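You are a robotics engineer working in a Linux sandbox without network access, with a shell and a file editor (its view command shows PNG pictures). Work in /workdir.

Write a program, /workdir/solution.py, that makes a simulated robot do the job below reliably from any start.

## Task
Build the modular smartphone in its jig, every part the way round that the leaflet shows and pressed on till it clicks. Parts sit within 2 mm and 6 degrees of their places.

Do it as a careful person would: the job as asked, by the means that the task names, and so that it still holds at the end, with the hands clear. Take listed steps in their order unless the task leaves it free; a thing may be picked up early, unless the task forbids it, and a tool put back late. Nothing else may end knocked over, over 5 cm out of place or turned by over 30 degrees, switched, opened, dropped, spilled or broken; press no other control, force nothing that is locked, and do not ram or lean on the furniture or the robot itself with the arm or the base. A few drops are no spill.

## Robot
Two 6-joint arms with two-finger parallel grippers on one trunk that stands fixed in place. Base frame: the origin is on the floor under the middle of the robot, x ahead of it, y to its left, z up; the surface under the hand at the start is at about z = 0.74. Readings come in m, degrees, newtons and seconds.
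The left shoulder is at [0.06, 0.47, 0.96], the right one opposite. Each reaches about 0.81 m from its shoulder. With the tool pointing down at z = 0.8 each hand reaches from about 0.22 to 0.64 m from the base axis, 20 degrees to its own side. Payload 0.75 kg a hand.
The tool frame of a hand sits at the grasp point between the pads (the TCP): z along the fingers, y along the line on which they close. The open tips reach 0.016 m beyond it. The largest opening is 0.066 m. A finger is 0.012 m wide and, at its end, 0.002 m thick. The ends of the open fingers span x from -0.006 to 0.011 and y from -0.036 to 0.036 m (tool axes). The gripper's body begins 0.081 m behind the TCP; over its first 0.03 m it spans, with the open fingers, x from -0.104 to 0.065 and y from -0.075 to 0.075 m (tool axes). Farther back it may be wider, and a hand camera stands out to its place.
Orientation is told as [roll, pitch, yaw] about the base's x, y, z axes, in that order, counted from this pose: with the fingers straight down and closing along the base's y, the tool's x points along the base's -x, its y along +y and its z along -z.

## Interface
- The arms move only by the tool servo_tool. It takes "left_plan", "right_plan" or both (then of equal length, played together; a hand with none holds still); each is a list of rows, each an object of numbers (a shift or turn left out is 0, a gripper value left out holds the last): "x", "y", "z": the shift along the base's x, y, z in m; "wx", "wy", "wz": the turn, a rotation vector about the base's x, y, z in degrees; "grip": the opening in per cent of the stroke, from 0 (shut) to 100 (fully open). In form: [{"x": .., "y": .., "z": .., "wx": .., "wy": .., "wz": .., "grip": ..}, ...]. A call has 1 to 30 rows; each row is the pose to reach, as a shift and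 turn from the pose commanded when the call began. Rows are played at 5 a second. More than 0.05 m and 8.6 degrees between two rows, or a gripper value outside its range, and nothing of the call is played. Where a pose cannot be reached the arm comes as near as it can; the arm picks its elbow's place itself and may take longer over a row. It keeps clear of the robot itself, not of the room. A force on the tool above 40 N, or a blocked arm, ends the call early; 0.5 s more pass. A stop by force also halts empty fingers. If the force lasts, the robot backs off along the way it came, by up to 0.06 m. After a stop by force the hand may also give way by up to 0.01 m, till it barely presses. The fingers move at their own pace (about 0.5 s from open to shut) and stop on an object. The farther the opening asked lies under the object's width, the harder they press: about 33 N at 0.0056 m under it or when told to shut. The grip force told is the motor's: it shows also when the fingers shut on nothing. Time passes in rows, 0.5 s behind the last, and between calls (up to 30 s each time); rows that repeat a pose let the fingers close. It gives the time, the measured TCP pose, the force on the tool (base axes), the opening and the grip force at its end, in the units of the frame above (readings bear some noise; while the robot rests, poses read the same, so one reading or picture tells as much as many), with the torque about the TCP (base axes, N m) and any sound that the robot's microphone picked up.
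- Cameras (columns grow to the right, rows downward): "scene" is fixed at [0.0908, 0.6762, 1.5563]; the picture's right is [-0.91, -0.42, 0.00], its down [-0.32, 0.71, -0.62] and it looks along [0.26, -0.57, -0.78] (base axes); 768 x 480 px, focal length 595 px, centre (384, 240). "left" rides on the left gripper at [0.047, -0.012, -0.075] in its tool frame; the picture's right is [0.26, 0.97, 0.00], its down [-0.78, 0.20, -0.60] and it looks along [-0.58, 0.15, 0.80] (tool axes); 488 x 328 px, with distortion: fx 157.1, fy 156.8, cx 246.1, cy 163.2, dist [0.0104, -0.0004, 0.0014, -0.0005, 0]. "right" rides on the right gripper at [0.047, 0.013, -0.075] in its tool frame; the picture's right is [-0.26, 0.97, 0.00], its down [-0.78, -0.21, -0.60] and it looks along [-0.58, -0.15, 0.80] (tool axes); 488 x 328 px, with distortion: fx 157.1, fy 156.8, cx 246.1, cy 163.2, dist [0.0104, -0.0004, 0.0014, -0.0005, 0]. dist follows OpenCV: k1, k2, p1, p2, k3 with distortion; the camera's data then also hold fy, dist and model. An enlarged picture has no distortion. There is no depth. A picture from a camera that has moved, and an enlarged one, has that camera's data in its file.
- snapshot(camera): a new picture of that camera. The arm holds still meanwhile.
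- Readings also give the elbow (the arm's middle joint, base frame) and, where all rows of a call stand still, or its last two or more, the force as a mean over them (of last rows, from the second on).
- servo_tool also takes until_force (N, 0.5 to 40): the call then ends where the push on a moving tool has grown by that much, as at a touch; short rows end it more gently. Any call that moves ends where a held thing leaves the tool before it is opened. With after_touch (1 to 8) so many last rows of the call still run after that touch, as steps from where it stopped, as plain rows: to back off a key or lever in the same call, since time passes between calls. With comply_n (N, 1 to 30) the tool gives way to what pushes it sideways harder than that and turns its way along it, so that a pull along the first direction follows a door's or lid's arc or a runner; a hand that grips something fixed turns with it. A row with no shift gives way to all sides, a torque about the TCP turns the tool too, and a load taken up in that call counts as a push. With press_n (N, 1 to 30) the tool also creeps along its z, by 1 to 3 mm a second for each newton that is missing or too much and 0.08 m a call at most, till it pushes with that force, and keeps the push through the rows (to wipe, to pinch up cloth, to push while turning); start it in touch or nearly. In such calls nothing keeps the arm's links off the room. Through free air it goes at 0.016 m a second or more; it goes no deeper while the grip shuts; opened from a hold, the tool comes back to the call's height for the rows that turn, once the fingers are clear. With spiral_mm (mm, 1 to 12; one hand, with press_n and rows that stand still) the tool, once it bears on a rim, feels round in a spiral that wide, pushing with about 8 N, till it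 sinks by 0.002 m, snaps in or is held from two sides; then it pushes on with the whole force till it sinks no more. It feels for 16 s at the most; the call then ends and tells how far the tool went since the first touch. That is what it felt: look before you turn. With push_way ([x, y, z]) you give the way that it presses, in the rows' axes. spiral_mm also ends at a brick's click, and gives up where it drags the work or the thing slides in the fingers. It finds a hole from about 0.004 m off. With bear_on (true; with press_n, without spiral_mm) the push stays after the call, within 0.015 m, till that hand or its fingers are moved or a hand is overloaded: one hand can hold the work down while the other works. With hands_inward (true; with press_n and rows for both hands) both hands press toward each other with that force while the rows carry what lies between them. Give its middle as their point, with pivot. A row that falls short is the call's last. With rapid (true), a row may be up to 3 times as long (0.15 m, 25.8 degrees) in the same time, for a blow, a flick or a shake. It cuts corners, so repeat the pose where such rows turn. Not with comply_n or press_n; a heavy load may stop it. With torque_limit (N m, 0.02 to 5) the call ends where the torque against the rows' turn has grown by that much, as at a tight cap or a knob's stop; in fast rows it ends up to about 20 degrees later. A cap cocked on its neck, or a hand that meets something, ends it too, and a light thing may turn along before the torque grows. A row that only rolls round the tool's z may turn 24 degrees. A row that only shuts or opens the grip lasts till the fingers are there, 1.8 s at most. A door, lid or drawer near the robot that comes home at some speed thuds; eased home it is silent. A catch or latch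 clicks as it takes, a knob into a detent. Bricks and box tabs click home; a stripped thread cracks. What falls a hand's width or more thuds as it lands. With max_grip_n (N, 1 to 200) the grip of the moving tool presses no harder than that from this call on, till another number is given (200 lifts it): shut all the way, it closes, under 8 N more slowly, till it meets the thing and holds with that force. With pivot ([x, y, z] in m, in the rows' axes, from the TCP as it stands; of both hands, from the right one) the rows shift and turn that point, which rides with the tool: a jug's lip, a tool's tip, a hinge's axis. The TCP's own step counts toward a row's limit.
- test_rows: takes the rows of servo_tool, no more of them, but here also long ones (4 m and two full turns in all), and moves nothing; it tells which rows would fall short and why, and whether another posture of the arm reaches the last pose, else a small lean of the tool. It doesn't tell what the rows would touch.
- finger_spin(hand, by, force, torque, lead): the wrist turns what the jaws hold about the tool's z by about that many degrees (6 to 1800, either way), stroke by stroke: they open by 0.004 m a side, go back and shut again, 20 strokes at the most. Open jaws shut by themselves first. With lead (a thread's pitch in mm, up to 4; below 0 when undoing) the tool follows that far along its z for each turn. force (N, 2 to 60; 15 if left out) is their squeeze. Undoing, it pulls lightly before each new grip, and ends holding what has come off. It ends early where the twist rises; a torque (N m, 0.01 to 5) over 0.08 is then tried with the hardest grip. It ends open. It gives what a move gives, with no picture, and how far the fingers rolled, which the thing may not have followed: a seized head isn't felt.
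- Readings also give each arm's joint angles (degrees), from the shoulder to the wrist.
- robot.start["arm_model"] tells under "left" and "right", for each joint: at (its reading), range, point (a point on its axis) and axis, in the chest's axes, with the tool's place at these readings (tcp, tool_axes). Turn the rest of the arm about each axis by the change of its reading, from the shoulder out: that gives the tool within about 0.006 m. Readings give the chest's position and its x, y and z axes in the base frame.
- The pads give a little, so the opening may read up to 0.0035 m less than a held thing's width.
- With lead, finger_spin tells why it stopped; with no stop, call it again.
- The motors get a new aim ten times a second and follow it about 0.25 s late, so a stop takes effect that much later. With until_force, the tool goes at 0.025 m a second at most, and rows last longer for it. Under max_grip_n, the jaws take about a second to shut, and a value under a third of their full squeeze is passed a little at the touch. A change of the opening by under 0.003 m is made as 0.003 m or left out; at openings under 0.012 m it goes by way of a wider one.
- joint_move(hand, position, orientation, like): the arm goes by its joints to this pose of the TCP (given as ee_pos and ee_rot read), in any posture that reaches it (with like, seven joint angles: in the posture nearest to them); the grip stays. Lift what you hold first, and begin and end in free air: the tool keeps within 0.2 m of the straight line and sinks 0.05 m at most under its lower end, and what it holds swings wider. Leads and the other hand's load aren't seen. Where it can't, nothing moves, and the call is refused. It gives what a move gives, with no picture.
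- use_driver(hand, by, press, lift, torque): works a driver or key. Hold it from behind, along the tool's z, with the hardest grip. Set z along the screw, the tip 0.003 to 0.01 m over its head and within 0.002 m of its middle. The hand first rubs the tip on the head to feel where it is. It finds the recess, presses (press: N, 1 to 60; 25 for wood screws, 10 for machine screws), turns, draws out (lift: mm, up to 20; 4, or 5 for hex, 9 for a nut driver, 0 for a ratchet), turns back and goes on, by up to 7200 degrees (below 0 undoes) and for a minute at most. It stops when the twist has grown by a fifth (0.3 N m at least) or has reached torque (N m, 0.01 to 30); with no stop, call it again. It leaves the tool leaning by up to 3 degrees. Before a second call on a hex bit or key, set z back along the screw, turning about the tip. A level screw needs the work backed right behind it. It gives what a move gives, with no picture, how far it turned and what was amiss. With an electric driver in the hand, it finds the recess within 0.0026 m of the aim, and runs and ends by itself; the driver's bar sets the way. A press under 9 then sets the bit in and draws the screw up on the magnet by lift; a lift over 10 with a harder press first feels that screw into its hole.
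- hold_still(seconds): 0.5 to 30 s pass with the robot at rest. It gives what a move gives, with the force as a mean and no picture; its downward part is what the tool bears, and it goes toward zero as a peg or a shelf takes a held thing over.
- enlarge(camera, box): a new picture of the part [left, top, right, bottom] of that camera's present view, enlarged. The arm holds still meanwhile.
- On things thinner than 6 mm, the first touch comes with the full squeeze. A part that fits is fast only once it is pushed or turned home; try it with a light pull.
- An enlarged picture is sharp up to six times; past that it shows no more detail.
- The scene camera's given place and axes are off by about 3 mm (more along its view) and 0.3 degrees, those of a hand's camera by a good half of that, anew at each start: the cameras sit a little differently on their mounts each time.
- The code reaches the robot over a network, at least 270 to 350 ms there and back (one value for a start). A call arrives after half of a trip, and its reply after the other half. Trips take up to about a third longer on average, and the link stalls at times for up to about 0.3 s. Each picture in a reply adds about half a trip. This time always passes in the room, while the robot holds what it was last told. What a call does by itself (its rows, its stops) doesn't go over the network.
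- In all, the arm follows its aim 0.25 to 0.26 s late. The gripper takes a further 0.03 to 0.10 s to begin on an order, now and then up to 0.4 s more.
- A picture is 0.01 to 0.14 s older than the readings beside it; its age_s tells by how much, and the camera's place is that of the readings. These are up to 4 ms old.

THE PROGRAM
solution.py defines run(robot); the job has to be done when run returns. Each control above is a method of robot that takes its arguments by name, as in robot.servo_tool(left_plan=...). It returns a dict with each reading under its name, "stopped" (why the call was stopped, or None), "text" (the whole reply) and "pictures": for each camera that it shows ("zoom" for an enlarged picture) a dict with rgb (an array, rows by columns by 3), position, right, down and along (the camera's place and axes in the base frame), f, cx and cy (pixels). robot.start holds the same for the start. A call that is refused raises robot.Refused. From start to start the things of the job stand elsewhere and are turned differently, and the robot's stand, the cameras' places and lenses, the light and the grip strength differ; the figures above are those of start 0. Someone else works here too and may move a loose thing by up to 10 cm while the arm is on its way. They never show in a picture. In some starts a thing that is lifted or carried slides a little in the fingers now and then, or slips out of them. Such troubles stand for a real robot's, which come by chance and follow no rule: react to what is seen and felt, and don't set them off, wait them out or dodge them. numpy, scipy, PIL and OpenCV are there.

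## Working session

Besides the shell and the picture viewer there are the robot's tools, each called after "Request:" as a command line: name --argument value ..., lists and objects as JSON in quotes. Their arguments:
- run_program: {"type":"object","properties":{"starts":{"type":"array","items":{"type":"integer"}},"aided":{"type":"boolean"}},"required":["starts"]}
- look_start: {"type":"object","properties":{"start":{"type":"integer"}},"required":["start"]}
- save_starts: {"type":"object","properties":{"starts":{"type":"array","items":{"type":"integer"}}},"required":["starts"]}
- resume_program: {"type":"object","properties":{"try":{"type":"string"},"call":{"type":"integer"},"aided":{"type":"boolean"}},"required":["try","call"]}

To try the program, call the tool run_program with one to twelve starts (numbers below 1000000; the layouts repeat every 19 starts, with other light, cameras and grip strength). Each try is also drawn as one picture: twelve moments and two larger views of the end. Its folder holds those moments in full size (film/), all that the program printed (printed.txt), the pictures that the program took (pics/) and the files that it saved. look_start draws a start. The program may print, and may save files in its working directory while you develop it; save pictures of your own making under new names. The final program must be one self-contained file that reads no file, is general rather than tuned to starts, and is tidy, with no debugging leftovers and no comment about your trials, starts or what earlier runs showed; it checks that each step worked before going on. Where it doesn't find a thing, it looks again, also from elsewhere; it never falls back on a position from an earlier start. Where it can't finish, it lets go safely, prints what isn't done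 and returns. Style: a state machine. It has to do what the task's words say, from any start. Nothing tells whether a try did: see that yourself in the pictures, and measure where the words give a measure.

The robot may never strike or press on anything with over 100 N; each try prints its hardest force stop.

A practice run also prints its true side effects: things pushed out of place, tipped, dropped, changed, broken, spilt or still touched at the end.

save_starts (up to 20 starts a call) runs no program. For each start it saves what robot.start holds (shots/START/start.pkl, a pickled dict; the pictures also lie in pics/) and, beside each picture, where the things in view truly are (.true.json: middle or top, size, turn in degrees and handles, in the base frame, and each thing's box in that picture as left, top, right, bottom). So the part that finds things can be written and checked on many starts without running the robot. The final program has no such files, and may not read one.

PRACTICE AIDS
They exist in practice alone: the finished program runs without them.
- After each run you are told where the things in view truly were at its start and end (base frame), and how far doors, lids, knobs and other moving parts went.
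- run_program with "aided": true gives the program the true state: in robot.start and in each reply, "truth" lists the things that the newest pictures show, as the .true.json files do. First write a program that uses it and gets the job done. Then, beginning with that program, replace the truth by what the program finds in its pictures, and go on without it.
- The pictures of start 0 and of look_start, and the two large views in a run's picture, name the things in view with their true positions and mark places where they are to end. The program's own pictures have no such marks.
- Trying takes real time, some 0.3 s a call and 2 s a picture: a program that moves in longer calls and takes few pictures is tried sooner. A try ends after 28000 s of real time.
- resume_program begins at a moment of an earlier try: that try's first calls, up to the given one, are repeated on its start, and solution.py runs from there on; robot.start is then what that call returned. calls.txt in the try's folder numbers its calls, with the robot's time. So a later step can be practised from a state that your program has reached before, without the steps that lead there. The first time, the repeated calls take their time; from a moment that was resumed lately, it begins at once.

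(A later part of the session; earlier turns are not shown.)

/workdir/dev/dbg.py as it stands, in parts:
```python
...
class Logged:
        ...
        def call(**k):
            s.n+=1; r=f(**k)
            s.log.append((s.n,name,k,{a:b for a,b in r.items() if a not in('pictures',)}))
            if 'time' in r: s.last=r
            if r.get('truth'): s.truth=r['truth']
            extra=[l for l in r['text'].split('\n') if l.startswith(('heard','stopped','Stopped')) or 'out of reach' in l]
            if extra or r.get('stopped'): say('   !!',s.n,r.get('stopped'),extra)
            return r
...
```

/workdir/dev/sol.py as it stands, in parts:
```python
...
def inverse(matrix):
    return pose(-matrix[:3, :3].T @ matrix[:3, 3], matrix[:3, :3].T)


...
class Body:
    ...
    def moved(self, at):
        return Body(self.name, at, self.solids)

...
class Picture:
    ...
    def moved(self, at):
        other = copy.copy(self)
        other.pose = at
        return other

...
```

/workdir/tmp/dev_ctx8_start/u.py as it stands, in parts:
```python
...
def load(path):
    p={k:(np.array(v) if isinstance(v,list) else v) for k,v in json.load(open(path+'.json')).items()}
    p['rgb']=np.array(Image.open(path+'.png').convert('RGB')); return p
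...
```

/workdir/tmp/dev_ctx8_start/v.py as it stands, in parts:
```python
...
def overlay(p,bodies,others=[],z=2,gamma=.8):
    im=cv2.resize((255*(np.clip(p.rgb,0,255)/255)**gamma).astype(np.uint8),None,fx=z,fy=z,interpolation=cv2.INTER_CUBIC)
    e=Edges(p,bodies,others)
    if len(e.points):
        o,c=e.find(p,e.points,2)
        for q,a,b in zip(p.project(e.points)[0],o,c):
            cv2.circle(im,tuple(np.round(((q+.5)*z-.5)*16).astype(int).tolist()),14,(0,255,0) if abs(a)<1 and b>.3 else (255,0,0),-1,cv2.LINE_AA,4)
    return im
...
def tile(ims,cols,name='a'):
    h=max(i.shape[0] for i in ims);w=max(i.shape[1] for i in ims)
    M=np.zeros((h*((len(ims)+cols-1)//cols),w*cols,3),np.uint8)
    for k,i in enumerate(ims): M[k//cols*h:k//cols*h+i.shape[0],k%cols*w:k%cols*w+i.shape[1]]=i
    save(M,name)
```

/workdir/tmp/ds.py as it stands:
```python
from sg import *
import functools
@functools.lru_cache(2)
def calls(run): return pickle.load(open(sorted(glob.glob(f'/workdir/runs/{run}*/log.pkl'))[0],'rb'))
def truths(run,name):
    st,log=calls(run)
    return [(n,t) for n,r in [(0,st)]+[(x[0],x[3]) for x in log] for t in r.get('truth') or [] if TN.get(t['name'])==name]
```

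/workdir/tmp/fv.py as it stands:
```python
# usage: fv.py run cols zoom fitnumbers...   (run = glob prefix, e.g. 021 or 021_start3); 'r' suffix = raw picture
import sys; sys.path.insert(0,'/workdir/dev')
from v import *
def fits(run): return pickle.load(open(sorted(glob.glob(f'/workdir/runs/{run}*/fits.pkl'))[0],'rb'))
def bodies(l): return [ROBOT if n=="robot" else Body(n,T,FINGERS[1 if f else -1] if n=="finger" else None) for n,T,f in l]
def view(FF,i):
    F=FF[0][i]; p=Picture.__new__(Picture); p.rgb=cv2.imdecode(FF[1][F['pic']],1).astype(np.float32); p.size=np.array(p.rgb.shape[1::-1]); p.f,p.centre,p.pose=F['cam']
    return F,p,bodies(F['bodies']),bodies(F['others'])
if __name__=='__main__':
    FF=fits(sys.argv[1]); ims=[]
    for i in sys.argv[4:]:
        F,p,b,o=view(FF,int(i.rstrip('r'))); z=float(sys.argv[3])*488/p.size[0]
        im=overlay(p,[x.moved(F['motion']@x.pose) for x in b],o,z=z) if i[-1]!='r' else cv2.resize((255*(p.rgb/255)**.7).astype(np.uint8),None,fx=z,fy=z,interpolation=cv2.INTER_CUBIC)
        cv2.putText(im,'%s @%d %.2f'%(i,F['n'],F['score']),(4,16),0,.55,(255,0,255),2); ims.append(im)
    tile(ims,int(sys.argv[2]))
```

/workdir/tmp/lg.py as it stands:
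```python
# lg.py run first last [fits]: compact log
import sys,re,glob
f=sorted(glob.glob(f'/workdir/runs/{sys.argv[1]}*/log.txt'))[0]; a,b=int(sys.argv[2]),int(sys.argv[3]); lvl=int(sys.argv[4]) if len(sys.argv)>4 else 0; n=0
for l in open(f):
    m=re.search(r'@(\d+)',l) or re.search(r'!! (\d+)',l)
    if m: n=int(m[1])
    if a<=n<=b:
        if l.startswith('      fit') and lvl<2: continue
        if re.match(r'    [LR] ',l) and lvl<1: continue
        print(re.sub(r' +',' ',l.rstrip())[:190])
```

View /workdir/tmp/a.png

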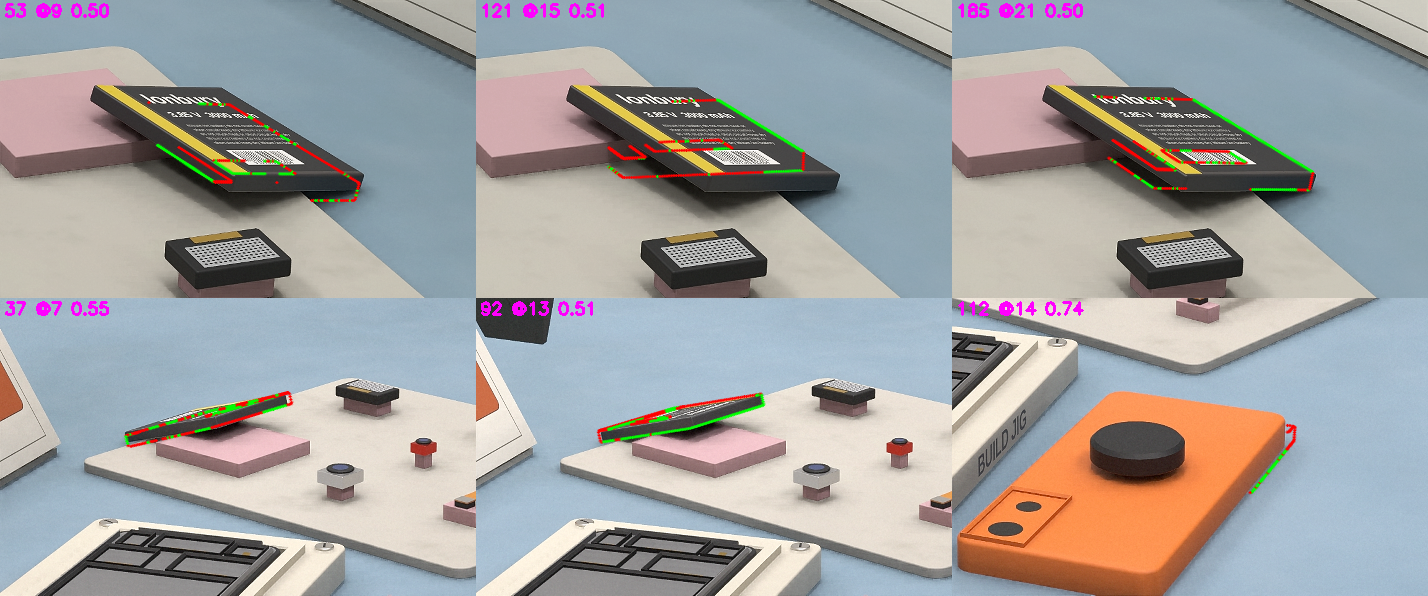

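```bash
cd /workdir/tmp; cat sg.py; cat ep.py; python ep.py 033_start44 033_start45 2>&1 | cut -c1-200 | head -40
```

```text
# sg.py run first last [max]: re-run the sightings on the logged pictures
from fv import *
import sol
def seeks(FF,a,b):
    seen=set()
    for i,F in enumerate(FF[0]):
        if a<=F['n']<=b and tuple(F['reaches'])==(24,12,6) and F['pic'] not in seen:
            seen.add(F['pic']); yield i
def rerun(FF,i):
    F,p,bd,o=view(FF,i); name=bd[0].name; hand=[x for x in o if x.name=='finger']; others=[x for x in o if x.name!='finger']
    ray=p.rays(p.size[None]/2.)[0]; place=p.pose[:3,3]+ray*(748-p.pose[2,3])/ray[2]
    if distance(place,[x for x in others if x.name=='jig'])<0: place=p.pose[:3,3]+ray*(762-p.pose[2,3])/ray[2]
    return F,p,o,sorted(sightings(p,name,place,hand,others),key=lambda s:-s[0])
if __name__=='__main__':
    FF=fits(sys.argv[1]); ims=[]
    for i in list(seeks(FF,int(sys.argv[2]),int(sys.argv[3])))[:int(sys.argv[4]) if len(sys.argv)>4 else 99]:
        F,p,o,S=rerun(FF,i); print(F['n'],' '.join('%.2f/%.0f'%(e,tilt_of(q.pose)) for e,q in S[:8]),S[0][1].middle)
        ims.append(cv2.resize((255*(p.rgb/255)**.8).astype(np.uint8),None,fx=.8,fy=.8))
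        for e,q in (S[0],next(s for s in S if s[1].face is not S[0][1].face)):
            im=cv2.resize(overlay(p,[q],o,z=1),None,fx=.8,fy=.8,interpolation=cv2.INTER_AREA); cv2.putText(im,'@%d %.2f tilt %.0f'%(F['n'],e,tilt_of(q.pose)),(4,16),0,.5,(255,0,255),2); ims.append(im)
    tile(ims,3)
# ep.py runs: one line for each find
from ds import *
import re
for run in sys.argv[1:]:
    L=open(f'/workdir/runs/{run}/log.txt').read().split('\n'); TT={}; FF=fits(run)
    st=[(i,re.match(r"== (\w+) \['(.*)'\] @(\d+)",l)) for i,l in enumerate(L) if l.startswith('== ')]; st=[(i,m[1],m[2],int(m[3])) for i,m in st if m]
    for k,(i,s,name,n) in enumerate(st):
        if s!='find': continue
        e=st[k+1][3]
        if name not in TT: TT[name]=truths(run,name)
        t=[t for m,t in TT[name] if m<=e][-1]; c=1e3*np.array(t['centre']); offs=[]
        for j in seeks(FF,n,e):
            f,cc,T=FF[0][j]['cam']; ray=T[:3,:3]@np.r_[((244,163)-cc)/f,1]; offs.append(np.linalg.norm((T[:3,3]+ray*(c[2]-T[2,3])/ray[2]-c)[:2]))
        nxt=L[st[k+1][0]+1]; m=re.search(r'cost (\S+) (\w+).*from (\[.*\]) yaw (\S+) tilt (\S+)',nxt)
        after=' '.join(x[1] for x in st[k+2:k+5])
        print(run[-2:],name[:6],'@%d'%n,'true',c.round(),t.get('tilt'),'spots',len(offs),'hit',[(j,int(o)) for j,o in enumerate(offs) if o<16][:3],'->',(m[2],m[3].replace('  ',' '),m[5]) if m else st[k+1][1],after)
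44 batter @35 true [ 505. -199.  752.] 15 spots 76 hit [] -> ('rest', '[ 503.26 -197.14 747.68]', '15') pick set_down release
44 silver @447 true [323. -63. 743.] 0 spots 1 hit [(0, 5)] -> ('seat', '[321.07 -64.83 739.64]', '0') pick set_down release
44 gold c @502 true [358. 269. 748.] 0 spots 1 hit [(0, 6)] -> ('seat', '[354.54 270.  744.39]', '0') pick set_down release
44 earpie @550 true [430.  89. 765.] 9 spots 18 hit [(2, 11)] -> ('rest', '[359.79 15.94 751.84]', '128') pick find plan
44 earpie @622 true [430.  89. 765.] 9 spots 18 hit [(12, 11)] -> ('turn', '[356.14 15.89 759.28]', '157') pick find plan
44 earpie @699 true [430.  89. 765.] 9 spots 10 hit [] -> ('turn', '[356.99 12.34 756.49]', '149') pick find plan
44 earpie @746 true [430.  89. 765.] 9 spots 15 hit [(11, 11)] -> ('turn', '[358.12  6.03 756.42]', '158') pick plan pick
44 earpie @819 true [430.  89. 765.] 9 spots 18 hit [(13, 11)] -> ('turn', '[358.45  5.73 756.43]', '160') pick find plan
44 earpie @897 true [430.  89. 765.] 9 spots 16 hit [(11, 11)] -> ('turn', '[357.02 12.86 756.11]', '145') pick find plan
44 earpie @967 true [430.  89. 765.] 9 spots 15 hit [(11, 11)] -> ('turn', '[355.38 15.96 761.15]', '159') pick plan pick
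44 earpie @1040 true [430.  89. 765.] 9 spots 17 hit [(13, 11)] -> ('rest', '[358.48 19.41 753.59]', '127') pick find plan
44 earpie @1111 true [430.  89. 765.] 9 spots 15 hit [(12, 11)] -> ('turn', '[355.53 15.94 760.99]', '157') pick plan pick
44 earpie @1189 true [430.  89. 765.] 9 spots 15 hit [(11, 11)] -> ('turn', '[356.71  9.22 760.09]', '163') pick plan pick
44 earpie @1265 true [430.  89. 765.] 9 spots 8 hit [] -> ('rest', '[356.8  13.23 758.07]', '159') pick find plan
44 earpie @1300 true [430.  89. 765.] 9 spots 7 hit [] -> ('turn', '[353.22 15.81 768.24]', '162') pick recover survey
44 earpie @1352 true [430.  89. 765.] 9 spots 16 hit [(12, 10)] -> ('turn', '[355.  14.29 764.91]', '157') pick find plan
44 earpie @1422 true [430.  89. 765.] 9 spots 16 hit [(11, 10)] -> ('turn', '[357.41 14.85 760.74]', '151') pick find plan
44 earpie @1494 true [430.  89. 765.] 9 spots 18 hit [(13, 10)] -> ('turn', '[357.81  9.11 756.37]', '156') pick find plan
44 earpie @1571 true [430.  89. 765.] 9 spots 17 hit [] -> ('turn', '[358.22  6.87 756.33]', '160') pick find plan
44 earpie @1646 true [430.  89. 765.] 9 spots 17 hit [] -> ('turn', '[354.62 12.96 763.72]', '161') pick find plan
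44 earpie @1720 true [430.  89. 765.] 9 spots 17 hit [(13, 11)] -> ('turn', '[357.93  7.94 756.12]', '157') pick plan pick
44 earpie @1798 true [430.  89. 765.] 9 spots 18 hit [] -> ('turn', '[354.19 16.42 765.13]', '166') pick plan pick
44 earpie @1898 true [430.  89. 765.] 9 spots 19 hit [(14, 12)] -> ('turn', '[358.24  8.84 756.28]', '159') pick plan give_up
45 batter @28 true [ 541. -216.  753.] 17 spots 25 hit [] -> ('turn', '[205.81 -20.67 745.71]', '180') pick find recover
45 batter @106 true [ 541. -216.  753.] 17 spots 6 hit [] -> recover find recover find
45 batter @122 true [ 541. -216.  753.] 17 spots 6 hit [] -> recover find recover survey
45 batter @146 true [ 541. -216.  753.] 17 spots 6 hit [] -> recover survey plan pick
45 batter @185 true [ 541. -216.  753.] 17 spots 1 hit [] -> ('rest', '[ 539.19 -215.65 748.34]', '18') pick recover find
45 batter @202 true [ 489. -173.  754.] 9 spots 1 hit [] -> ('rest', '[ 487.49 -173.35 750.86]', '9') pick set_down release
45 logic  @288 true [448. 145. 750.] 44 spots 1 hit [(0, 14)] -> ('seat', '[447.36 144.41 748.14]', '45') pick set_down release
45 silver @340 true [ 411. -110.  748.] 0 spots 1 hit [(0, 6)] -> ('rest', '[ 409.92 -109.18 744.3 ]', '0') pick set_down release
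45 gold c @412 true [471. 152. 743.] 180 spots 2 hit [(1, 4)] -> ('turn', '[470.78 152.53 744.79]', '180') pick turn find
45 gold c @446 true [ 419. -142.  751.] 90 spots 1 hit [(0, 4)] -> ('turn', '[ 416.08 -139.99 750.26]', '90') pick turn find
45 gold c @469 true [487. -87. 743.] 0 spots 1 hit [(0, 6)] -> ('rest', '[486.41 -86.28 739.81]', '0') pick set_down release
45 earpie @552 true [438. 148. 742.] 0 spots 1 hit [(0, 9)] -> ('seat', '[436.74 147.82 739.52]', '0') pick recover find
45 earpie @570 true [438. 148. 742.] 0 spots 1 hit [(0, 4)] -> ('seat', '[436.95 147.81 739.42]', '0') pick recover survey
45 earpie @606 true [438. 148. 742.] 0 spots 17 hit [(0, 4), (1, 6), (2, 9)] -> ('seat', '[436.73 147.82 739.42]', '0') pick recover find
45 earpie @681 true [438. 148. 742.] 0 spots 25 hit [(0, 4), (1, 6), (2, 9)] -> ('turn', '[ 224.54 -277.96 744.33]', '180') pick plan pick
45 earpie @781 true [438. 148. 742.] 0 spots 2 hit [] -> recover survey plan find
45 earpie @804 true [438. 148. 742.] 0 spots 2 hit [] -> recover find recover find
```

```bash
cd /workdir/tmp; cat lay.py | head -30; python - <<'EOF'
import sys; sys.path.insert(0,'/workdir/dev')
from v import *
L=pickle.load(open('layouts.pkl','rb'))
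print(type(L), list(L[0].keys()) if isinstance(L[0],dict) else L[0])
for k in range(19):
    l=L[k]
    if 'right board' in l:
        rb=l['right board']; print(k,'bat',l['battery'][:3,3].round(),'in rb',(inverse(rb)@l['battery'])[:3,3].round(),'shell',l['back shell'][:3,3].round(),'jig',l['jig'][:3,3].round())
EOF
```

```text
import sys; sys.path.insert(0,'dev')
from v import *
def layout(s):
    T={}
    st=pickle.load(open(f'shots/{s}/start.pkl','rb'))
    for f in glob.glob(f'shots/{s}/pics/*.true.json')+glob.glob(f'shots/{s}/*.true.json'):
        d=json.load(open(f)); d=d if isinstance(d,list) else d.get('things',d)
        T.update(truth(d))
    for name in BOARDS:
        A=np.array([[*xy] for p,xy in BOARDS[name].items() if p in T],float); B=np.array([T[p][:2,3] for p in BOARDS[name] if p in T])
        if len(A)<2: print('no board',s,name); continue
        a,b=A-A.mean(0),B-B.mean(0); yaw=np.degrees(np.arctan2(np.sum(a[:,0]*b[:,1]-a[:,1]*b[:,0]),np.sum(a*b)))
        M=flat(0,0,740,yaw); M[:2,3]=B.mean(0)-M[:2,:2]@A.mean(0); T[name]=M
        for p,(x,y) in BOARDS[name].items(): T[p]=M@flat(x,y,12)
    return st,T
if __name__=='__main__':
  for s in range(19):
    st,T=layout(s)
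    print(s,*['%s (%d,%d,%d)'%(n[:5],*T[n][:2,3],yaw_of(T[n])) if n in T else n+' ?' for n in('jig','left board','right board','battery','back shell')])
  print(json.dumps(st['arm_model']['left']))
<class 'dict'> ['battery', 'logic board', 'socket board', 'silver camera', 'gold camera', 'red camera', 'earpiece', 'speaker', 'card reader', 'headphone module', 'vibration module', 'chip shield', 'flex strip', 'back shell', 'lens bezel', 'left board', 'right board', 'jig']
0 bat [421. -32. 740.] in rb [-84.  42.   0.] shell [344. 163. 740.] jig [473. 140. 757.]
1 bat [ 397. -167.  740.] in rb [179.  18.   0.] shell [322. 262. 740.] jig [473. 240. 757.]
2 bat [403.  24. 740.] in rb [-10. 108.   0.] shell [237. 221. 740.] jig [373. 240. 757.]
3 bat [ 300. -275.  740.] in rb [204. -54.   0.] shell [300. 146. 740.] jig [423. 140. 757.]
4 bat [578. 306. 740.] in rb [-370.  101.    0.] shell [327. 182. 740.] jig [473. 190. 757.]
5 bat [ 485. -179.  740.] in rb [212. 159.   0.] shell [250. 267. 740.] jig [423. 240. 757.]
6 bat [ 505. -199.  740.] in rb [-16. 104.   0.] shell [321.  24. 740.] jig [423.  40. 757.]
7 bat [ 541. -216.  740.] in rb [-27. 100.   0.] shell [360.  62. 740.] jig [473.  40. 757.]
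8 bat [ 577. -361.  740.] in rb [183. 109.   0.] shell [376.  34. 740.] jig [523.  40. 757.]
9 bat [497.   1. 745.] in rb [-100.  108.    5.] shell [307. 144. 740.] jig [423. 140. 757.]
10 bat [ 293. -106.  740.] in rb [114. -43.   0.] shell [270. 251. 740.] jig [423. 240. 757.]
11 bat [ 387. -200.  740.] in rb [129. -66.   0.] shell [322. 235. 740.] jig [473. 190. 757.]
12 bat [605. -91. 740.] in rb [ 59. 228.   0.] shell [287. 134. 740.] jig [423. 140. 757.]
13 bat [ 277. -368.  740.] in rb [ 177. -106.    0.] shell [267.  33. 740.] jig [423.  40. 757.]
14 bat [ 500. -155.  740.] in rb [-17.  97.   0.] shell [346.  61. 740.] jig [473.  90. 757.]
15 bat [ 409. -233.  740.] in rb [132.  40.   0.] shell [235. 110. 740.] jig [373. 140. 757.]
16 bat [ 581. -128.  740.] in rb [131. 109.   0.] shell [311. 228. 740.] jig [473. 240. 757.]
17 bat [ 468. -167.  752.] in rb [-23.  85.  12.] shell [266.  56. 740.] jig [423.  90. 757.]
18 bat [551. -51. 740.] in rb [ 68. 213.   0.] shell [224. 236. 740.] jig [373. 240. 757.]
```

```bash
cd /workdir/tmp; cat sl.py | head -30; python ep.py $(ls ../runs | grep '^032') 2>&1 | cut -c1-200; cat mv.py | head -20
```

```text
import sys,pickle,glob,numpy as np
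np.set_printoptions(precision=1,suppress=True,linewidth=200)
for d in sorted(sum([glob.glob(f'runs/{a}*/log.pkl') for a in sys.argv[1:]],[])):
    st,log=pickle.load(open(d,'rb'))
    for i,(n,name,k,r) in enumerate(log):
        if r.get('stopped') and 'left the tool' in r['stopped']:
            side='left' if 'left_plan' in k else 'right'
            prev=[x for x in log[:i] if x[1]=='servo_tool'][-1][3]
            print(d,n,'t %.1f->%.1f'%(prev['time'],r['time']),r['stopped'][:32],'rows',len(k[side+'_plan']),1000*np.array(prev[side+'_ee_pos']),'->',1000*np.array(r[side+'_ee_pos']),'w',prev[side+'_grip_width'],r[side+'_grip_width'],'F',prev[side+'_grasp_force'],r[side+'_grasp_force'],[l for l in r['text'].split('\n') if l.startswith('heard')])
20 vibrat @303 true [517. 538. 751.] 62 spots 5 hit [(0, 5), (1, 14), (3, 10)] -> ('turn', '[508.78 535.26 748.58]', '61') pick turn find
20 vibrat @339 true [444.  63. 754.] 0 spots 1 hit [(0, 12)] -> ('seat', '[437.41 60.58 751.39]', '0') pick set_down release
20 back s @563 true [294. 349. 751.] 0 spots 1 hit [] -> ('seat', '[285.29 347.07 739.01]', '0') pick set_down release
23 batter @25 true [592. 398. 743.] 0 spots 2 hit [] -> ('seat', '[588.74 398.67 739.05]', '0') pick set_down release
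28 batter @25 true [497.   1. 748.] 0 spots 1 hit [] -> ('seat', '[500.73 -1.92 743.98]', '3') pick recover find
28 batter @34 true [497.   1. 748.] 0 spots 1 hit [] -> ('seat', '[500.6  -2.99 744.3 ]', '3') pick recover find
28 batter @44 true [497.   0. 748.] 0 spots 1 hit [] -> ('seat', '[500.79 -3.3 744.48]', '2') pick recover survey
28 speake @563 true [ 326. -114.  748.] 0 spots 12 hit [(11, 8)] -> ('seat', '[ 329.43 -117.48 744.31]', '0') pick set_down release
29 batter @61 true [400.  52. 755.] 0 spots 1 hit [] -> ('seat', '[407.71 48.44 751.88]', '0') pick set_down release
32 speake @591 true [411.  -1. 762.] 6 spots 1 hit [(0, 9)] -> ('seat', '[412.88 -4.16 759.22]', '4') pick set_down release
40 batter @33 true [396.  27. 752.] 15 spots 1 hit [] -> ('seat', '[393.24 30.52 748.1 ]', '16') pick set_down release
40 logic  @93 true [361. 401. 747.] 0 spots 1 hit [] -> ('seat', '[359.02 405.1 744.28]', '0') pick set_down release
46 headph @464 true [547. -22. 762.] 0 spots 1 hit [(0, 4)] -> plan press plan advance
import sys,glob,pickle,numpy as np
for d in sorted(sum([glob.glob(f'/workdir/runs/{r}*/log.pkl') for r in sys.argv[1:]],[])):
    st,log=pickle.load(open(d,'rb')); last={}; tip={}
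    for n,r in [(0,st)]+[(x[0],x[3]) for x in log]:
        for s in('left','right'):
            if s+'_ee_pos' in r: tip[s]=np.array(r[s+'_ee_pos'])
        for t in r.get('truth') or []:
            c=np.array(t['centre']); k=t['name']+('L' if t['name']=='module board' and c[1]>.2 else '')
            if k in last and np.linalg.norm(c-last[k][0])>.008 and last[k][1]>.07 and min(np.linalg.norm(c-p) for p in tip.values())>.06: print(d.split('/')[-2],last[k][2],n,k,last[k][0],c)
            last[k]=c,min(np.linalg.norm(c-p) for p in tip.values()),n
```

```bash
cd /workdir; python tmp/lg.py 032_start28 20 62 1 | head -50; python tmp/lg.py 033_start45 553 570 1 | head -30; python tmp/lg.py 033_start4/ 262 292 1 2>&1| head -30
```

```text
== plan ['battery'] @20 t=70
 route left tilt 8 width 56.0 + 9 cost 1.5 seat from [491.48 25.92 754.57] yaw 35 tilt 0
== pick ['battery'] @20 t=70
 R travel @22 (2) [ 0.26 -2.01 1.21 -0.13 -0.36 -0.01] Fz -0.5 open 65.9 r 242
 L travel @23 (1) [ 2.23 1.82 1.25 -0.06 0.36 0.14] Fz -0.1 open 65.9 r 621
== find ['battery'] @25 t=87
 L travel @26 (1) [ 0.61 1.5 -3.61 0.58 0.09 -0.18] Fz -0.9 open 65.9 r 612
== plan ['battery'] @28 t=93
 route left tilt 14 width 56.0 + 9 cost 2.6 seat from [500.73 -1.92 743.98] yaw 33 tilt 3
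== pick ['battery'] @28 t=93
 L travel @29 (1) [-2.14 -2.61 0.21 -0.11 0.58 -0.27] Fz -1.3 open 65.9 r 648
 !! 33 None ['left hand out of reach, approached as far as the arm can: row 12 (row 12: joint 2 at its end (1 is at the shoulder); short by 0.003 m and 1.0 degrees)']
 L settle @33 (2) [ 0.59 0.46 5.3 -0.64 -0.19 0.29] Fz 4.0 open 65.9 r 649
 TROUBLE the arm falls short
== recover ['battery'] @33 t=110
== find ['battery'] @34 t=114
 L travel @35 (1) [ 1.63 1.63 1.67 -0.23 -0.13 0.13] Fz -0.4 open 65.9 r 638
== plan ['battery'] @37 t=119
 route left tilt 15 width 56.0 + 9 cost 2.7 seat from [500.6 -2.99 744.3 ] yaw 33 tilt 3
== pick ['battery'] @37 t=119
 L travel @38 (1) [-3.15 -2.05 -0.42 0.29 -0.08 -0.36] Fz 0.8 open 65.9 r 647
 !! 43 None ['left hand out of reach, approached as far as the arm can: row 1 (row 1: joint 2 at its end (1 is at the shoulder); short by 0.007 m and 1.0 degrees)']
 L settle @43 (3) [ 0.05 1.95 -11.54 -0.67 -0.01 0.37] Fz 12.2 open 65.9 r 647
 TROUBLE the arm falls short
== recover ['battery'] @43 t=138
== find ['battery'] @44 t=143
 L travel @45 (1) [-0.11 0.32 0.92 0.02 -0.23 -0.41] Fz -0.9 open 65.9 r 637
== plan ['battery'] @47 t=148
 route left tilt 14 width 56.0 + 6 cost 2.9 seat from [500.79 -3.3 744.48] yaw 33 tilt 2
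== pick ['battery'] @47 t=148
 L travel @48 (1) [-1.82 -3.79 9.37 -0.02 -0.35 -0.02] Fz 0.8 open 62.2 r 650
 L settle @59 (9) [ 0.08 -0.52 -0.45 -0.62 -0.08 -0.03] Fz 2.9 open 62.2 r 649
 !! 61 None ['left hand out of reach, approached as far as the arm can: row 4 (row 4: joint 2 at its end (1 is at the shoulder); short by 0.004 m and 0.0 degrees)']
 L settle @61 (1) [ 0.37 -0.62 3.05 -0.97 -0.25 0.11] Fz 11.1 open 61.8 r 650
 TROUBLE the arm falls short
== recover ['battery'] @61 t=183
== survey ['battery'] @62 t=188
 L travel @553 (1) [-0.92 -0.86 -1.18 0.24 -0.11 -0.48] Fz -0.7 open 65.7 r 500
== plan ['earpiece'] @555 t=1440
 route left tilt 8 width 8.0 + 4 cost 4.3 seat from [436.74 147.82 739.52] yaw -119 tilt 0
== pick ['earpiece'] @555 t=1440
 L travel @556 (1) [0.26 0.68 0.85 0.18 0.09 0.21] Fz -0.3 open 11.6 r 494
 L settle @567 (9) [ 0.38 0.28 2.32 -0.46 0.3 0.15] Fz 10.8 open 11.3 r 495
 L settle @569 (1) [ 0.45 0.55 8.48 -0.03 -0.11 0. ] Fz 15.8 open 11.1 r 495
 TROUBLE the hand doesn't come to its place
== recover ['earpiece'] @569 t=1471
== find ['earpiece'] @570 t=1476
Traceback (most recent call last):
  File "/workdir/tmp/lg.py", line 3, in <module>
    f=sorted(glob.glob(f'/workdir/runs/{sys.argv[1]}*/log.txt'))[0]; a,b=int(sys.argv[2]),int(sys.argv[3]); lvl=int(sys.argv[4]) if len(sys.argv)>4 else 0; n=0
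      ~~~~~~~~~~~~~~~~~~~~~~~~~~~~~~~~~~~~~~~~~~~~~~~~~~~~~~~~~~^^^
IndexError: list index out of range
```

```bash
cd /workdir; sed -i "s#f=sorted(glob.glob(f'/workdir/runs/{sys.argv\[1\]}\*/log.txt'))\[0\]#f=(glob.glob(f'/workdir/runs/{sys.argv[1]}/log.txt') or sorted(glob.glob(f'/workdir/runs/{sys.argv[1]}*/log.txt')))[0]#" tmp/lg.py; sed -i "s#def fits(run): return pickle.load(open(sorted(glob.glob(f'/workdir/runs/{run}\*/fits.pkl'))\[0\],'rb'))#def fits(run): return pickle.load(open((glob.glob(f'/workdir/runs/{run}/fits.pkl') or sorted(glob.glob(f'/workdir/runs/{run}*/fits.pkl')))[0],'rb'))#" tmp/fv.py;  python tmp/lg.py 033_start4 270 292 1 2>&1| head -30
cat > tmp/pv.py <<'EOF'
# pv.py cols zoom run:call[:r] ... : best fit of the picture taken at that call
from fv import *
ims=[]; cache={}
for a in sys.argv[3:]:
    run,n,*raw=a.split(':'); n=int(n)
    if run not in cache: cache={run:fits(run)}
    FF=cache[run]; m=min(F['n'] for F in FF[0] if F['n']>=n); i=max((i for i,F in enumerate(FF[0]) if F['n']==m),key=lambda i:FF[0][i]['score'])
    F,p,b,o=view(FF,i); z=float(sys.argv[2])*488/p.size[0]
    im=overlay(p,[x.moved(F['motion']@x.pose) for x in b],o,z=z) if not raw else cv2.resize((255*(p.rgb/255)**.7).astype(np.uint8),None,fx=z,fy=z,interpolation=cv2.INTER_CUBIC)
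    cv2.putText(im,'%s #%d @%d %.2f'%(run[-2:],i,F['n'],F['score']),(4,16),0,.55,(255,0,255),2); ims.append(im)
tile(ims,int(sys.argv[1]))
EOF
cd tmp; python pv.py 3 1 033_start45:555:r 033_start45:557:r 033_start45:558 033_start4:273:r 033_start4:275:r 033_start4:276
```

```text
 L travel @270 (1) [-0.11 -0.28 -0.53 -0.28 -0.11 0.07] Fz -1.2 open 31.0 r 415
== find ['earpiece'] @270 t=627
 L travel @271 (1) [-0.61 -0.89 0.09 0.03 0.46 0.31] Fz -0.8 open 66.0 r 415
 L travel @274 (1) [ 2.63 -0.08 -2.26 -0.04 -0.31 -0.16] Fz -1.1 open 66.0 r 418
 L travel @277 (1) [ 0.55 -0.35 1.71 0. -0.03 0.01] Fz -0.9 open 66.0 r 410
== plan ['earpiece'] @279 t=644
 route left tilt 4 width 16.0 + 6 cost 2.2 seat from [432.6 300.18 739.46] yaw -71 tilt 0
== pick ['earpiece'] @279 t=644
 L travel @280 (1) [ 0.62 1.32 0.48 0.03 -0.06 0.32] Fz -0.2 open 21.6 r 409
 L settle @283 (1) [ 0.65 -0.32 1.48 -0.07 0.25 -0.28] Fz 4.1 open 21.8 r 410
 L settle @285 (1) [ 1.45 0.65 6.68 0.08 0.17 -0.13] Fz 11.0 open 21.8 r 410
 TROUBLE the hand doesn't come to its place
== recover ['earpiece'] @285 t=661
== find ['earpiece'] @286 t=666
 L travel @287 (1) [-3.23 -0.81 0.46 -0.04 0.45 -0.09] Fz 1.1 open 66.0 r 407
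== plan ['earpiece'] @289 t=670
 route left tilt 4 width 16.0 + 6 cost 2.1 seat from [432.51 300.15 739.55] yaw -71 tilt 0
== pick ['earpiece'] @289 t=670
 L travel @290 (1) [ 0.43 1.84 -0.72 -0.03 0.13 0.41] Fz 0.2 open 22.4 r 409
```

View /workdir/tmp/a.png

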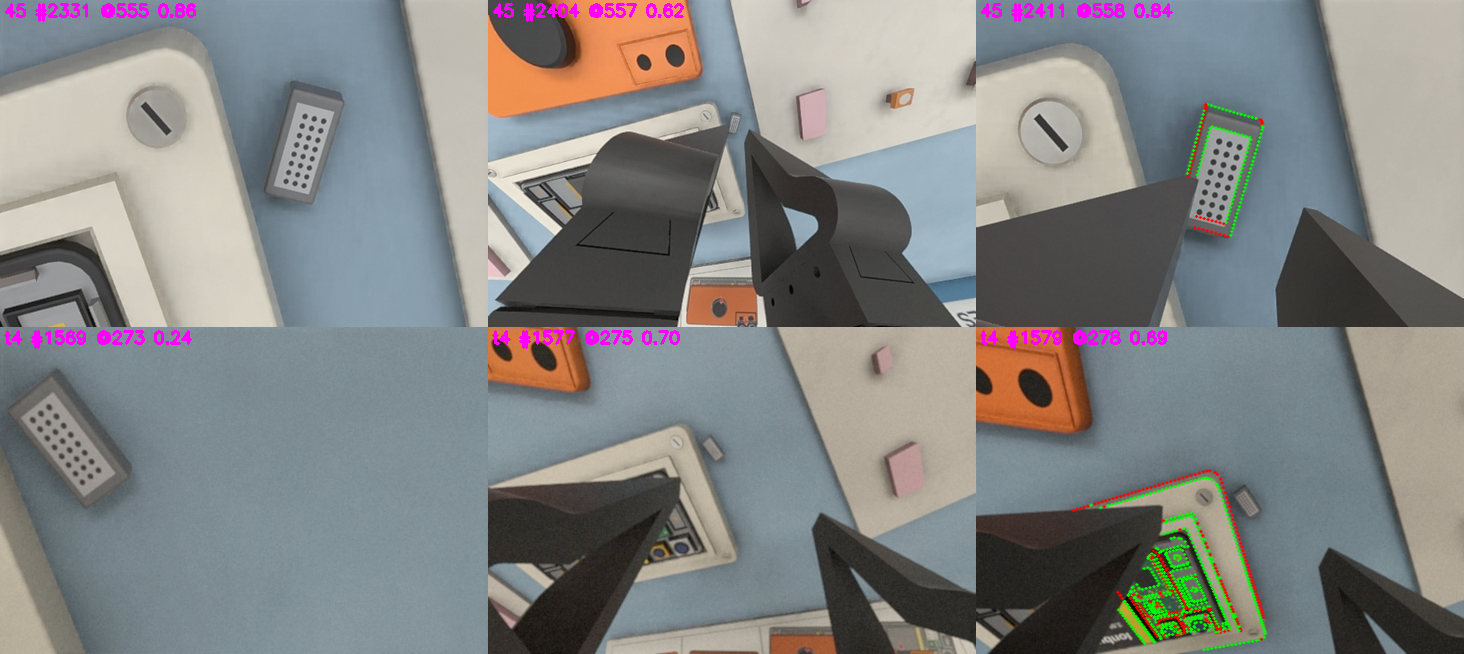

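```bash
cd /workdir/tmp; python ep.py 033_start55 033_start53 2>&1 | cut -c1-170 | awk 'NR<=60' | grep -v "spots 1 hit.*set_down release" | head -44
```

```text
55 gold c @181 true [447. 289. 748.] 180 spots 2 hit [(1, 5)] -> ('turn', '[451.06 284.11 749.3 ]', '180') pick find plan
55 gold c @193 true [447. 289. 748.] 180 spots 1 hit [(0, 5)] -> ('turn', '[451.17 284.09 749.25]', '180') pick find plan
55 gold c @199 true [447. 289. 748.] 180 spots 1 hit [(0, 5)] -> ('turn', '[451.16 284.05 749.26]', '180') pick find plan
55 gold c @205 true [447. 289. 748.] 180 spots 1 hit [(0, 5)] -> ('turn', '[451.09 284.12 749.32]', '180') pick find plan
55 gold c @211 true [447. 289. 748.] 180 spots 1 hit [(0, 5)] -> ('turn', '[451.16 284.09 749.25]', '180') pick find plan
55 gold c @217 true [447. 289. 748.] 180 spots 1 hit [(0, 5)] -> ('turn', '[451.14 284.11 749.32]', '180') pick find plan
55 gold c @223 true [447. 289. 748.] 180 spots 1 hit [(0, 5)] -> ('turn', '[451.05 284.16 749.32]', '180') pick find plan
55 gold c @229 true [447. 289. 748.] 180 spots 1 hit [(0, 5)] -> ('turn', '[451.25 284.11 749.28]', '180') pick find plan
55 gold c @235 true [447. 289. 748.] 180 spots 1 hit [(0, 5)] -> ('turn', '[451.12 284.14 749.25]', '180') pick find plan
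55 gold c @241 true [447. 289. 748.] 180 spots 1 hit [(0, 5)] -> ('turn', '[451.2 284.11 749.27]', '180') pick find plan
55 gold c @247 true [447. 289. 748.] 180 spots 1 hit [(0, 5)] -> ('turn', '[451.14 284.16 749.26]', '180') pick find plan
55 gold c @253 true [447. 289. 748.] 180 spots 1 hit [(0, 5)] -> ('turn', '[451.15 284.16 749.32]', '180') pick find plan
55 gold c @259 true [447. 289. 748.] 180 spots 1 hit [(0, 5)] -> ('turn', '[451.13 284.14 749.26]', '180') pick find plan
55 gold c @265 true [447. 289. 748.] 180 spots 1 hit [(0, 5)] -> ('turn', '[451.12 284.18 749.33]', '180') pick find plan
55 gold c @271 true [447. 289. 748.] 180 spots 1 hit [(0, 5)] -> ('turn', '[451.06 284.16 749.22]', '180') pick find plan
55 gold c @277 true [447. 289. 748.] 180 spots 1 hit [(0, 5)] -> ('turn', '[451.05 284.19 749.24]', '180') pick find plan
55 gold c @283 true [447. 289. 748.] 180 spots 1 hit [(0, 5)] -> ('turn', '[451.16 284.16 749.32]', '180') pick find plan
55 gold c @289 true [447. 289. 748.] 180 spots 1 hit [(0, 5)] -> ('turn', '[451.14 284.15 749.23]', '180') pick find plan
55 gold c @295 true [447. 289. 748.] 180 spots 1 hit [(0, 5)] -> ('turn', '[451.12 284.13 749.25]', '180') pick find plan
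55 gold c @301 true [447. 289. 748.] 180 spots 1 hit [(0, 5)] -> ('turn', '[451.14 284.15 749.29]', '180') pick find plan
55 gold c @307 true [447. 289. 748.] 180 spots 1 hit [(0, 5)] -> ('turn', '[451.15 284.16 749.25]', '180') pick find plan
55 gold c @313 true [447. 289. 748.] 180 spots 1 hit [(0, 5)] -> ('turn', '[451.17 284.12 749.3 ]', '180') pick find plan
55 gold c @319 true [447. 289. 748.] 180 spots 1 hit [(0, 5)] -> ('turn', '[451.1 284.16 749.27]', '180') pick find plan
55 gold c @325 true [447. 289. 748.] 180 spots 1 hit [(0, 5)] -> ('turn', '[450.99 283.47 749.45]', '180') pick find plan
55 gold c @331 true [447. 289. 748.] 180 spots 1 hit [(0, 6)] -> ('turn', '[451.13 284.18 749.25]', '180') pick find plan
55 gold c @337 true [447. 289. 748.] 180 spots 1 hit [(0, 5)] -> ('turn', '[450.98 284.16 749.26]', '180') pick find plan
55 gold c @343 true [447. 289. 748.] 180 spots 1 hit [(0, 5)] -> ('turn', '[451.21 284.11 749.34]', '180') pick find plan
55 gold c @349 true [447. 289. 748.] 180 spots 1 hit [(0, 5)] -> ('turn', '[451.15 284.15 749.26]', '180') pick find plan
55 gold c @355 true [447. 289. 748.] 180 spots 1 hit [(0, 5)] -> ('turn', '[451.12 284.13 749.27]', '180') pick find plan
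55 gold c @361 true [447. 289. 748.] 180 spots 1 hit [(0, 5)] -> plan give_up finish
53 gold c @216 true [376. 204. 763.] 168 spots 1 hit [(0, 14)] -> ('turn', '[378.03 209.48 764.17]', '172') pick turn find
53 gold c @235 true [413. -63. 758.] 90 spots 118 hit [(0, 7), (1, 8), (63, 8)] -> ('turn', '[414.77 -54.23 757.98]', '90') pick turn find
53 earpie @752 true [350. 240. 792.] 1 spots 1 hit [] -> ('turn', '[361.14 261.41 744.3 ]', '180') pick recover find
53 earpie @762 true [350. 240. 792.] 1 spots 2 hit [] -> ('turn', '[362.74 263.49 744.35]', '180') pick recover survey
53 earpie @831 true [421. -62. 760.] 90 spots 20 hit [(0, 7), (1, 8), (4, 15)] -> ('rest', '[423.39 -53.47 760.2 ]', '90') pick set_down release
53 red ca @1016 true [358. -65. 748.] 0 spots 2 hit [(1, 8)] -> ('seat', '[362.5 -58.49 743.94]', '0') pick set_down release
53 vibrat @1121 true [353. 126. 766.] 180 spots 1 hit [(0, 3)] -> ('turn', '[355.94 131.77 766.67]', '179') pick recover find
53 vibrat @1139 true [355. 127. 766.] 180 spots 24 hit [(0, 5), (1, 3), (4, 12)] -> ('turn', '[357.18 132.4 766.9 ]', '180') pick find plan
53 vibrat @1225 true [355. 127. 766.] 180 spots 24 hit [(0, 4), (1, 3), (4, 12)] -> ('turn', '[357.14 132.11 767.37]', '180') pick find plan
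53 vibrat @1310 true [355. 127. 766.] 180 spots 24 hit [(0, 4), (1, 3), (4, 12)] -> ('rest', '[278.64 175.88 744.11]', '180') pick find plan
53 vibrat @1396 true [355. 127. 766.] 180 spots 20 hit [] -> ('rest', '[292.03 170.61 744.14]', '180') pick find plan
53 vibrat @1462 true [355. 127. 766.] 180 spots 14 hit [] -> ('rest', '[278.78 175.19 744.1 ]', '180') pick find plan
53 vibrat @1511 true [355. 127. 766.] 180 spots 18 hit [] -> ('rest', '[292.16 170.56 744.11]', '180') pick find plan
53 vibrat @1571 true [355. 127. 766.] 180 spots 14 hit [] -> ('rest', '[278.97 175.25 744.12]', '180') pick find plan
```

```bash
cd /workdir/tmp; sleep 4; python sg.py 033_start44 550 566 4
```

```text
553 -0.60/175 -0.60/175 -0.67/7 -0.71/6 -0.71/177 -0.81/5 -0.87/88 -0.91/1 [404.66 103.03 761.  ]
559 -0.36/90 -0.36/90 -0.37/91 -0.38/91 -0.40/91 -0.40/91 -0.42/90 -0.42/91 [400.43  57.45 771.57]
562 -0.32/96 -0.35/96 -0.46/90 -0.49/7 -0.49/92 -0.52/177 -0.54/177 -0.56/90 [415.99  97.71 763.58]
565 -0.46/89 -0.48/90 -0.49/90 -0.54/90 -0.54/89 -0.54/90 -0.55/90 -0.56/89 [437.2   57.16 771.79]
```

View /workdir/tmp/a.png

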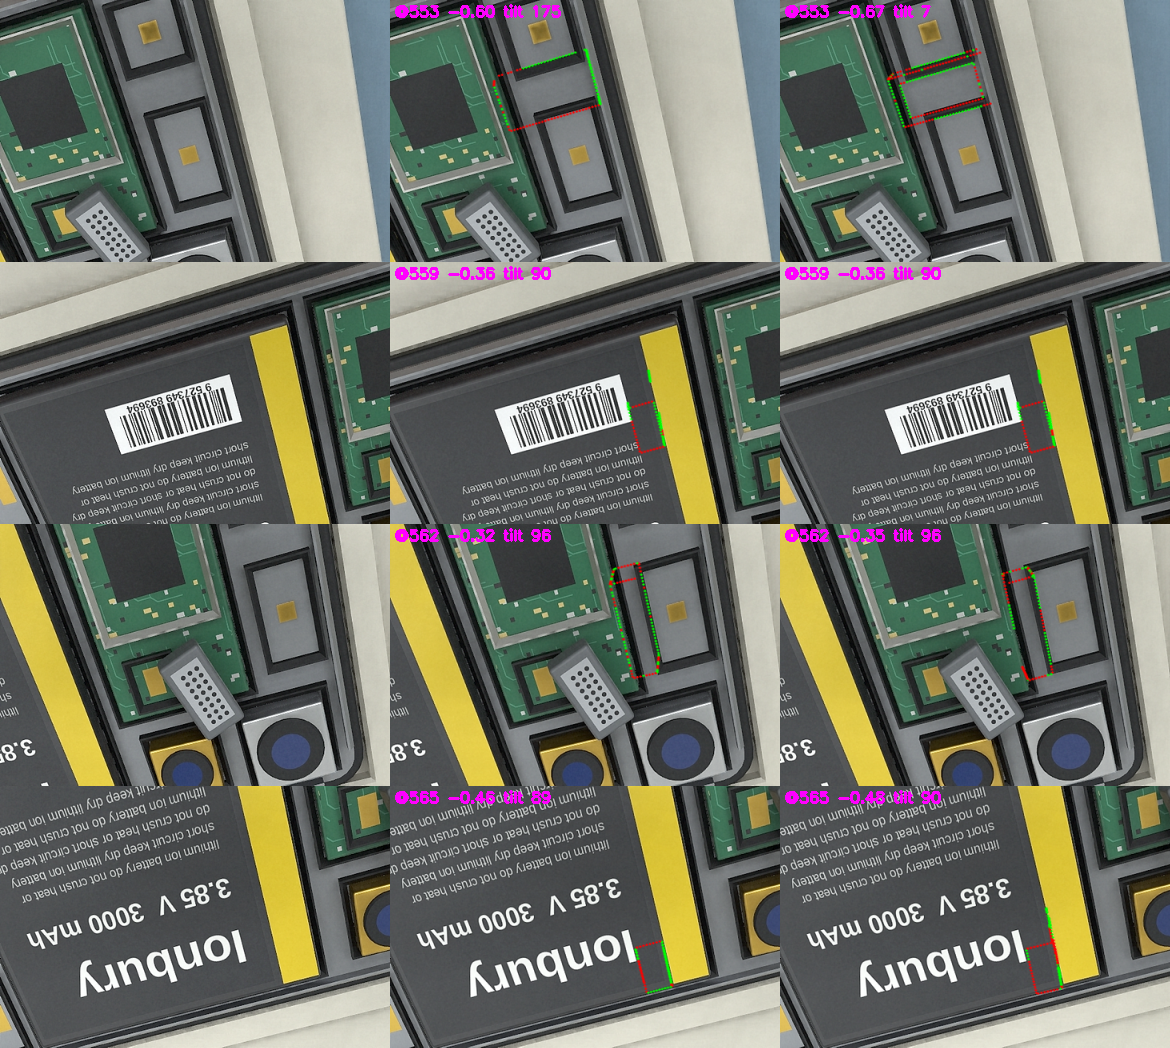

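```bash
cd /workdir; python tmp/lg.py 033_start55 190 193 2 | grep -v "battery\|(24" | tail -14;  python tmp/lg.py 033_start53 1124 1139 1 | head -20; python tmp/lg.py 033_start53 740 762 1 | head -24; cd tmp; python pv.py 3 1 033_start55:190 033_start55:193 033_start53:238 033_start53:1124 033_start53:1225 033_start53:755
```

```text
 fit#451 @190 gold camera 0.51 [ 0.07 -0.02 -0.17 -0. 0.15 0.04]
 fit#452 @190 gold camera 0.48 [ 0.03 -0.01 -0.09 0.03 0.21 0. ]
 fit#453 @190 gold camera 0.51 [ 0.07 -0.02 -0.17 0. 0.15 0.04]
 fit#454 @190 gold camera 0.76 [ 0.28 -0.08 -0.75 0.08 0.43 0.01]
 fit#455 @190 gold camera 0.78 [ 0.29 -0.08 -0.73 0.09 0.33 -0.01]
== plan ['gold camera'] @190 t=418
 route left tilt 40 width 12.0 + 15 cost 44.5 turn [ 341.25 -132.31 751.12] lean 90 hand 50 from [451.06 284.11 749.3 ] yaw -78 tilt 180
== pick ['gold camera'] @190 t=418
 L travel @191 (1) [ 2.02 -1.6 2.53 0.45 0.12 -0.46] Fz -1.4 open 27.0 r 437
 fit#456 @192 left board 0.93 [-2.95 3.13 -1.77 0.21 0.09 0.06]
 fit#457 @192 left board 0.93 [-2.95 3.13 -1.77 0.21 0.09 0.06]
 fit#458 @193 gold camera 0.99 [-0.93 -0.39 -0.83 -0.08 0.11 -0.13]
 fit#459 @193 gold camera 1.00 [-0.88 -0.38 -0.95 0.17 -0.18 -0.11]
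== find ['gold camera'] @193 t=436
== plan ['vibration module'] @1124 t=2799
 route left tilt 48 width 11.0 + 15 cost 44.5 turn [428.59 -43.23 757.48] lean 85 hand 47 from [355.94 131.77 766.67] yaw -22 tilt 179
== pick ['vibration module'] @1124 t=2799
 L travel @1125 (1) [ 1.37 -0.03 1.49 -0.21 0.05 0.01] Fz 0.6 open 26.0 r 450
 L settle @1128 (1) [-0.43 0.06 -0.14 -0.04 -0.09 0.16] Fz 0.0 open 26.0 r 448
 L settle @1138 (9) [ 1.53 -0.91 2.35 -0.39 -0.71 0.51] Fz 8.5 open 26.0 r 450
 TROUBLE the hand doesn't come to its place
== recover ['vibration module'] @1138 t=2839
== find ['vibration module'] @1139 t=2843
 L settle @742 (1) [ 0.38 0.57 0.7 -0.2 -0.13 0.01] Fz -0.4 open 31.0 r 301
 L settle @745 (2) [ 1.27 -0.66 -0.47 -0.61 -0.43 0.52] Fz -0.7 open 31.0 r 303
 L grip @746 (1) [316.45 308.71 753.31] Fz -0.2 open 14.8 r 303
 L travel @749 (1) [ 0.77 -0.49 -0.78 -0.12 0.03 -0.02] Fz -0.9 open 14.8 r 369
DROP earpiece [353.92 246.15 790.81]
 L grip @750 (1) [354.36 245.85 790.9 ] Fz -0.9 open 23.8 r 370
 L grip @751 (1) [353.4 246.49 790.92] Fz -0.8 open 0.0 r 369
== recover ['earpiece'] @751 t=1886
== find ['earpiece'] @752 t=1888
 L travel @753 (1) [-1.31 1.37 1.86 0.2 0.13 0.16] Fz -0.3 open 66.0 r 367
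== plan ['earpiece'] @755 t=1892
 route left tilt 40 width 8.0 + 15 cost 44.2 turn [419.33 -54.59 760. ] lean 90 hand 50 from [361.14 261.41 744.3 ] yaw -178 tilt 180
== pick ['earpiece'] @755 t=1892
 L travel @756 (1) [ 0.04 -2.47 0.03 0.27 0.11 -0.63] Fz -0.6 open 22.8 r 369
 L settle @759 (1) [ 1.24 -1.21 0.84 -0.25 0.09 0.25] Fz -0.6 open 22.8 r 369
 L settle @761 (1) [-0.86 0.33 3.3 -0.64 0.03 0.08] Fz 9.9 open 23.4 r 367
 TROUBLE the hand doesn't come to its place
== recover ['earpiece'] @761 t=1917
== find ['earpiece'] @762 t=1922
```

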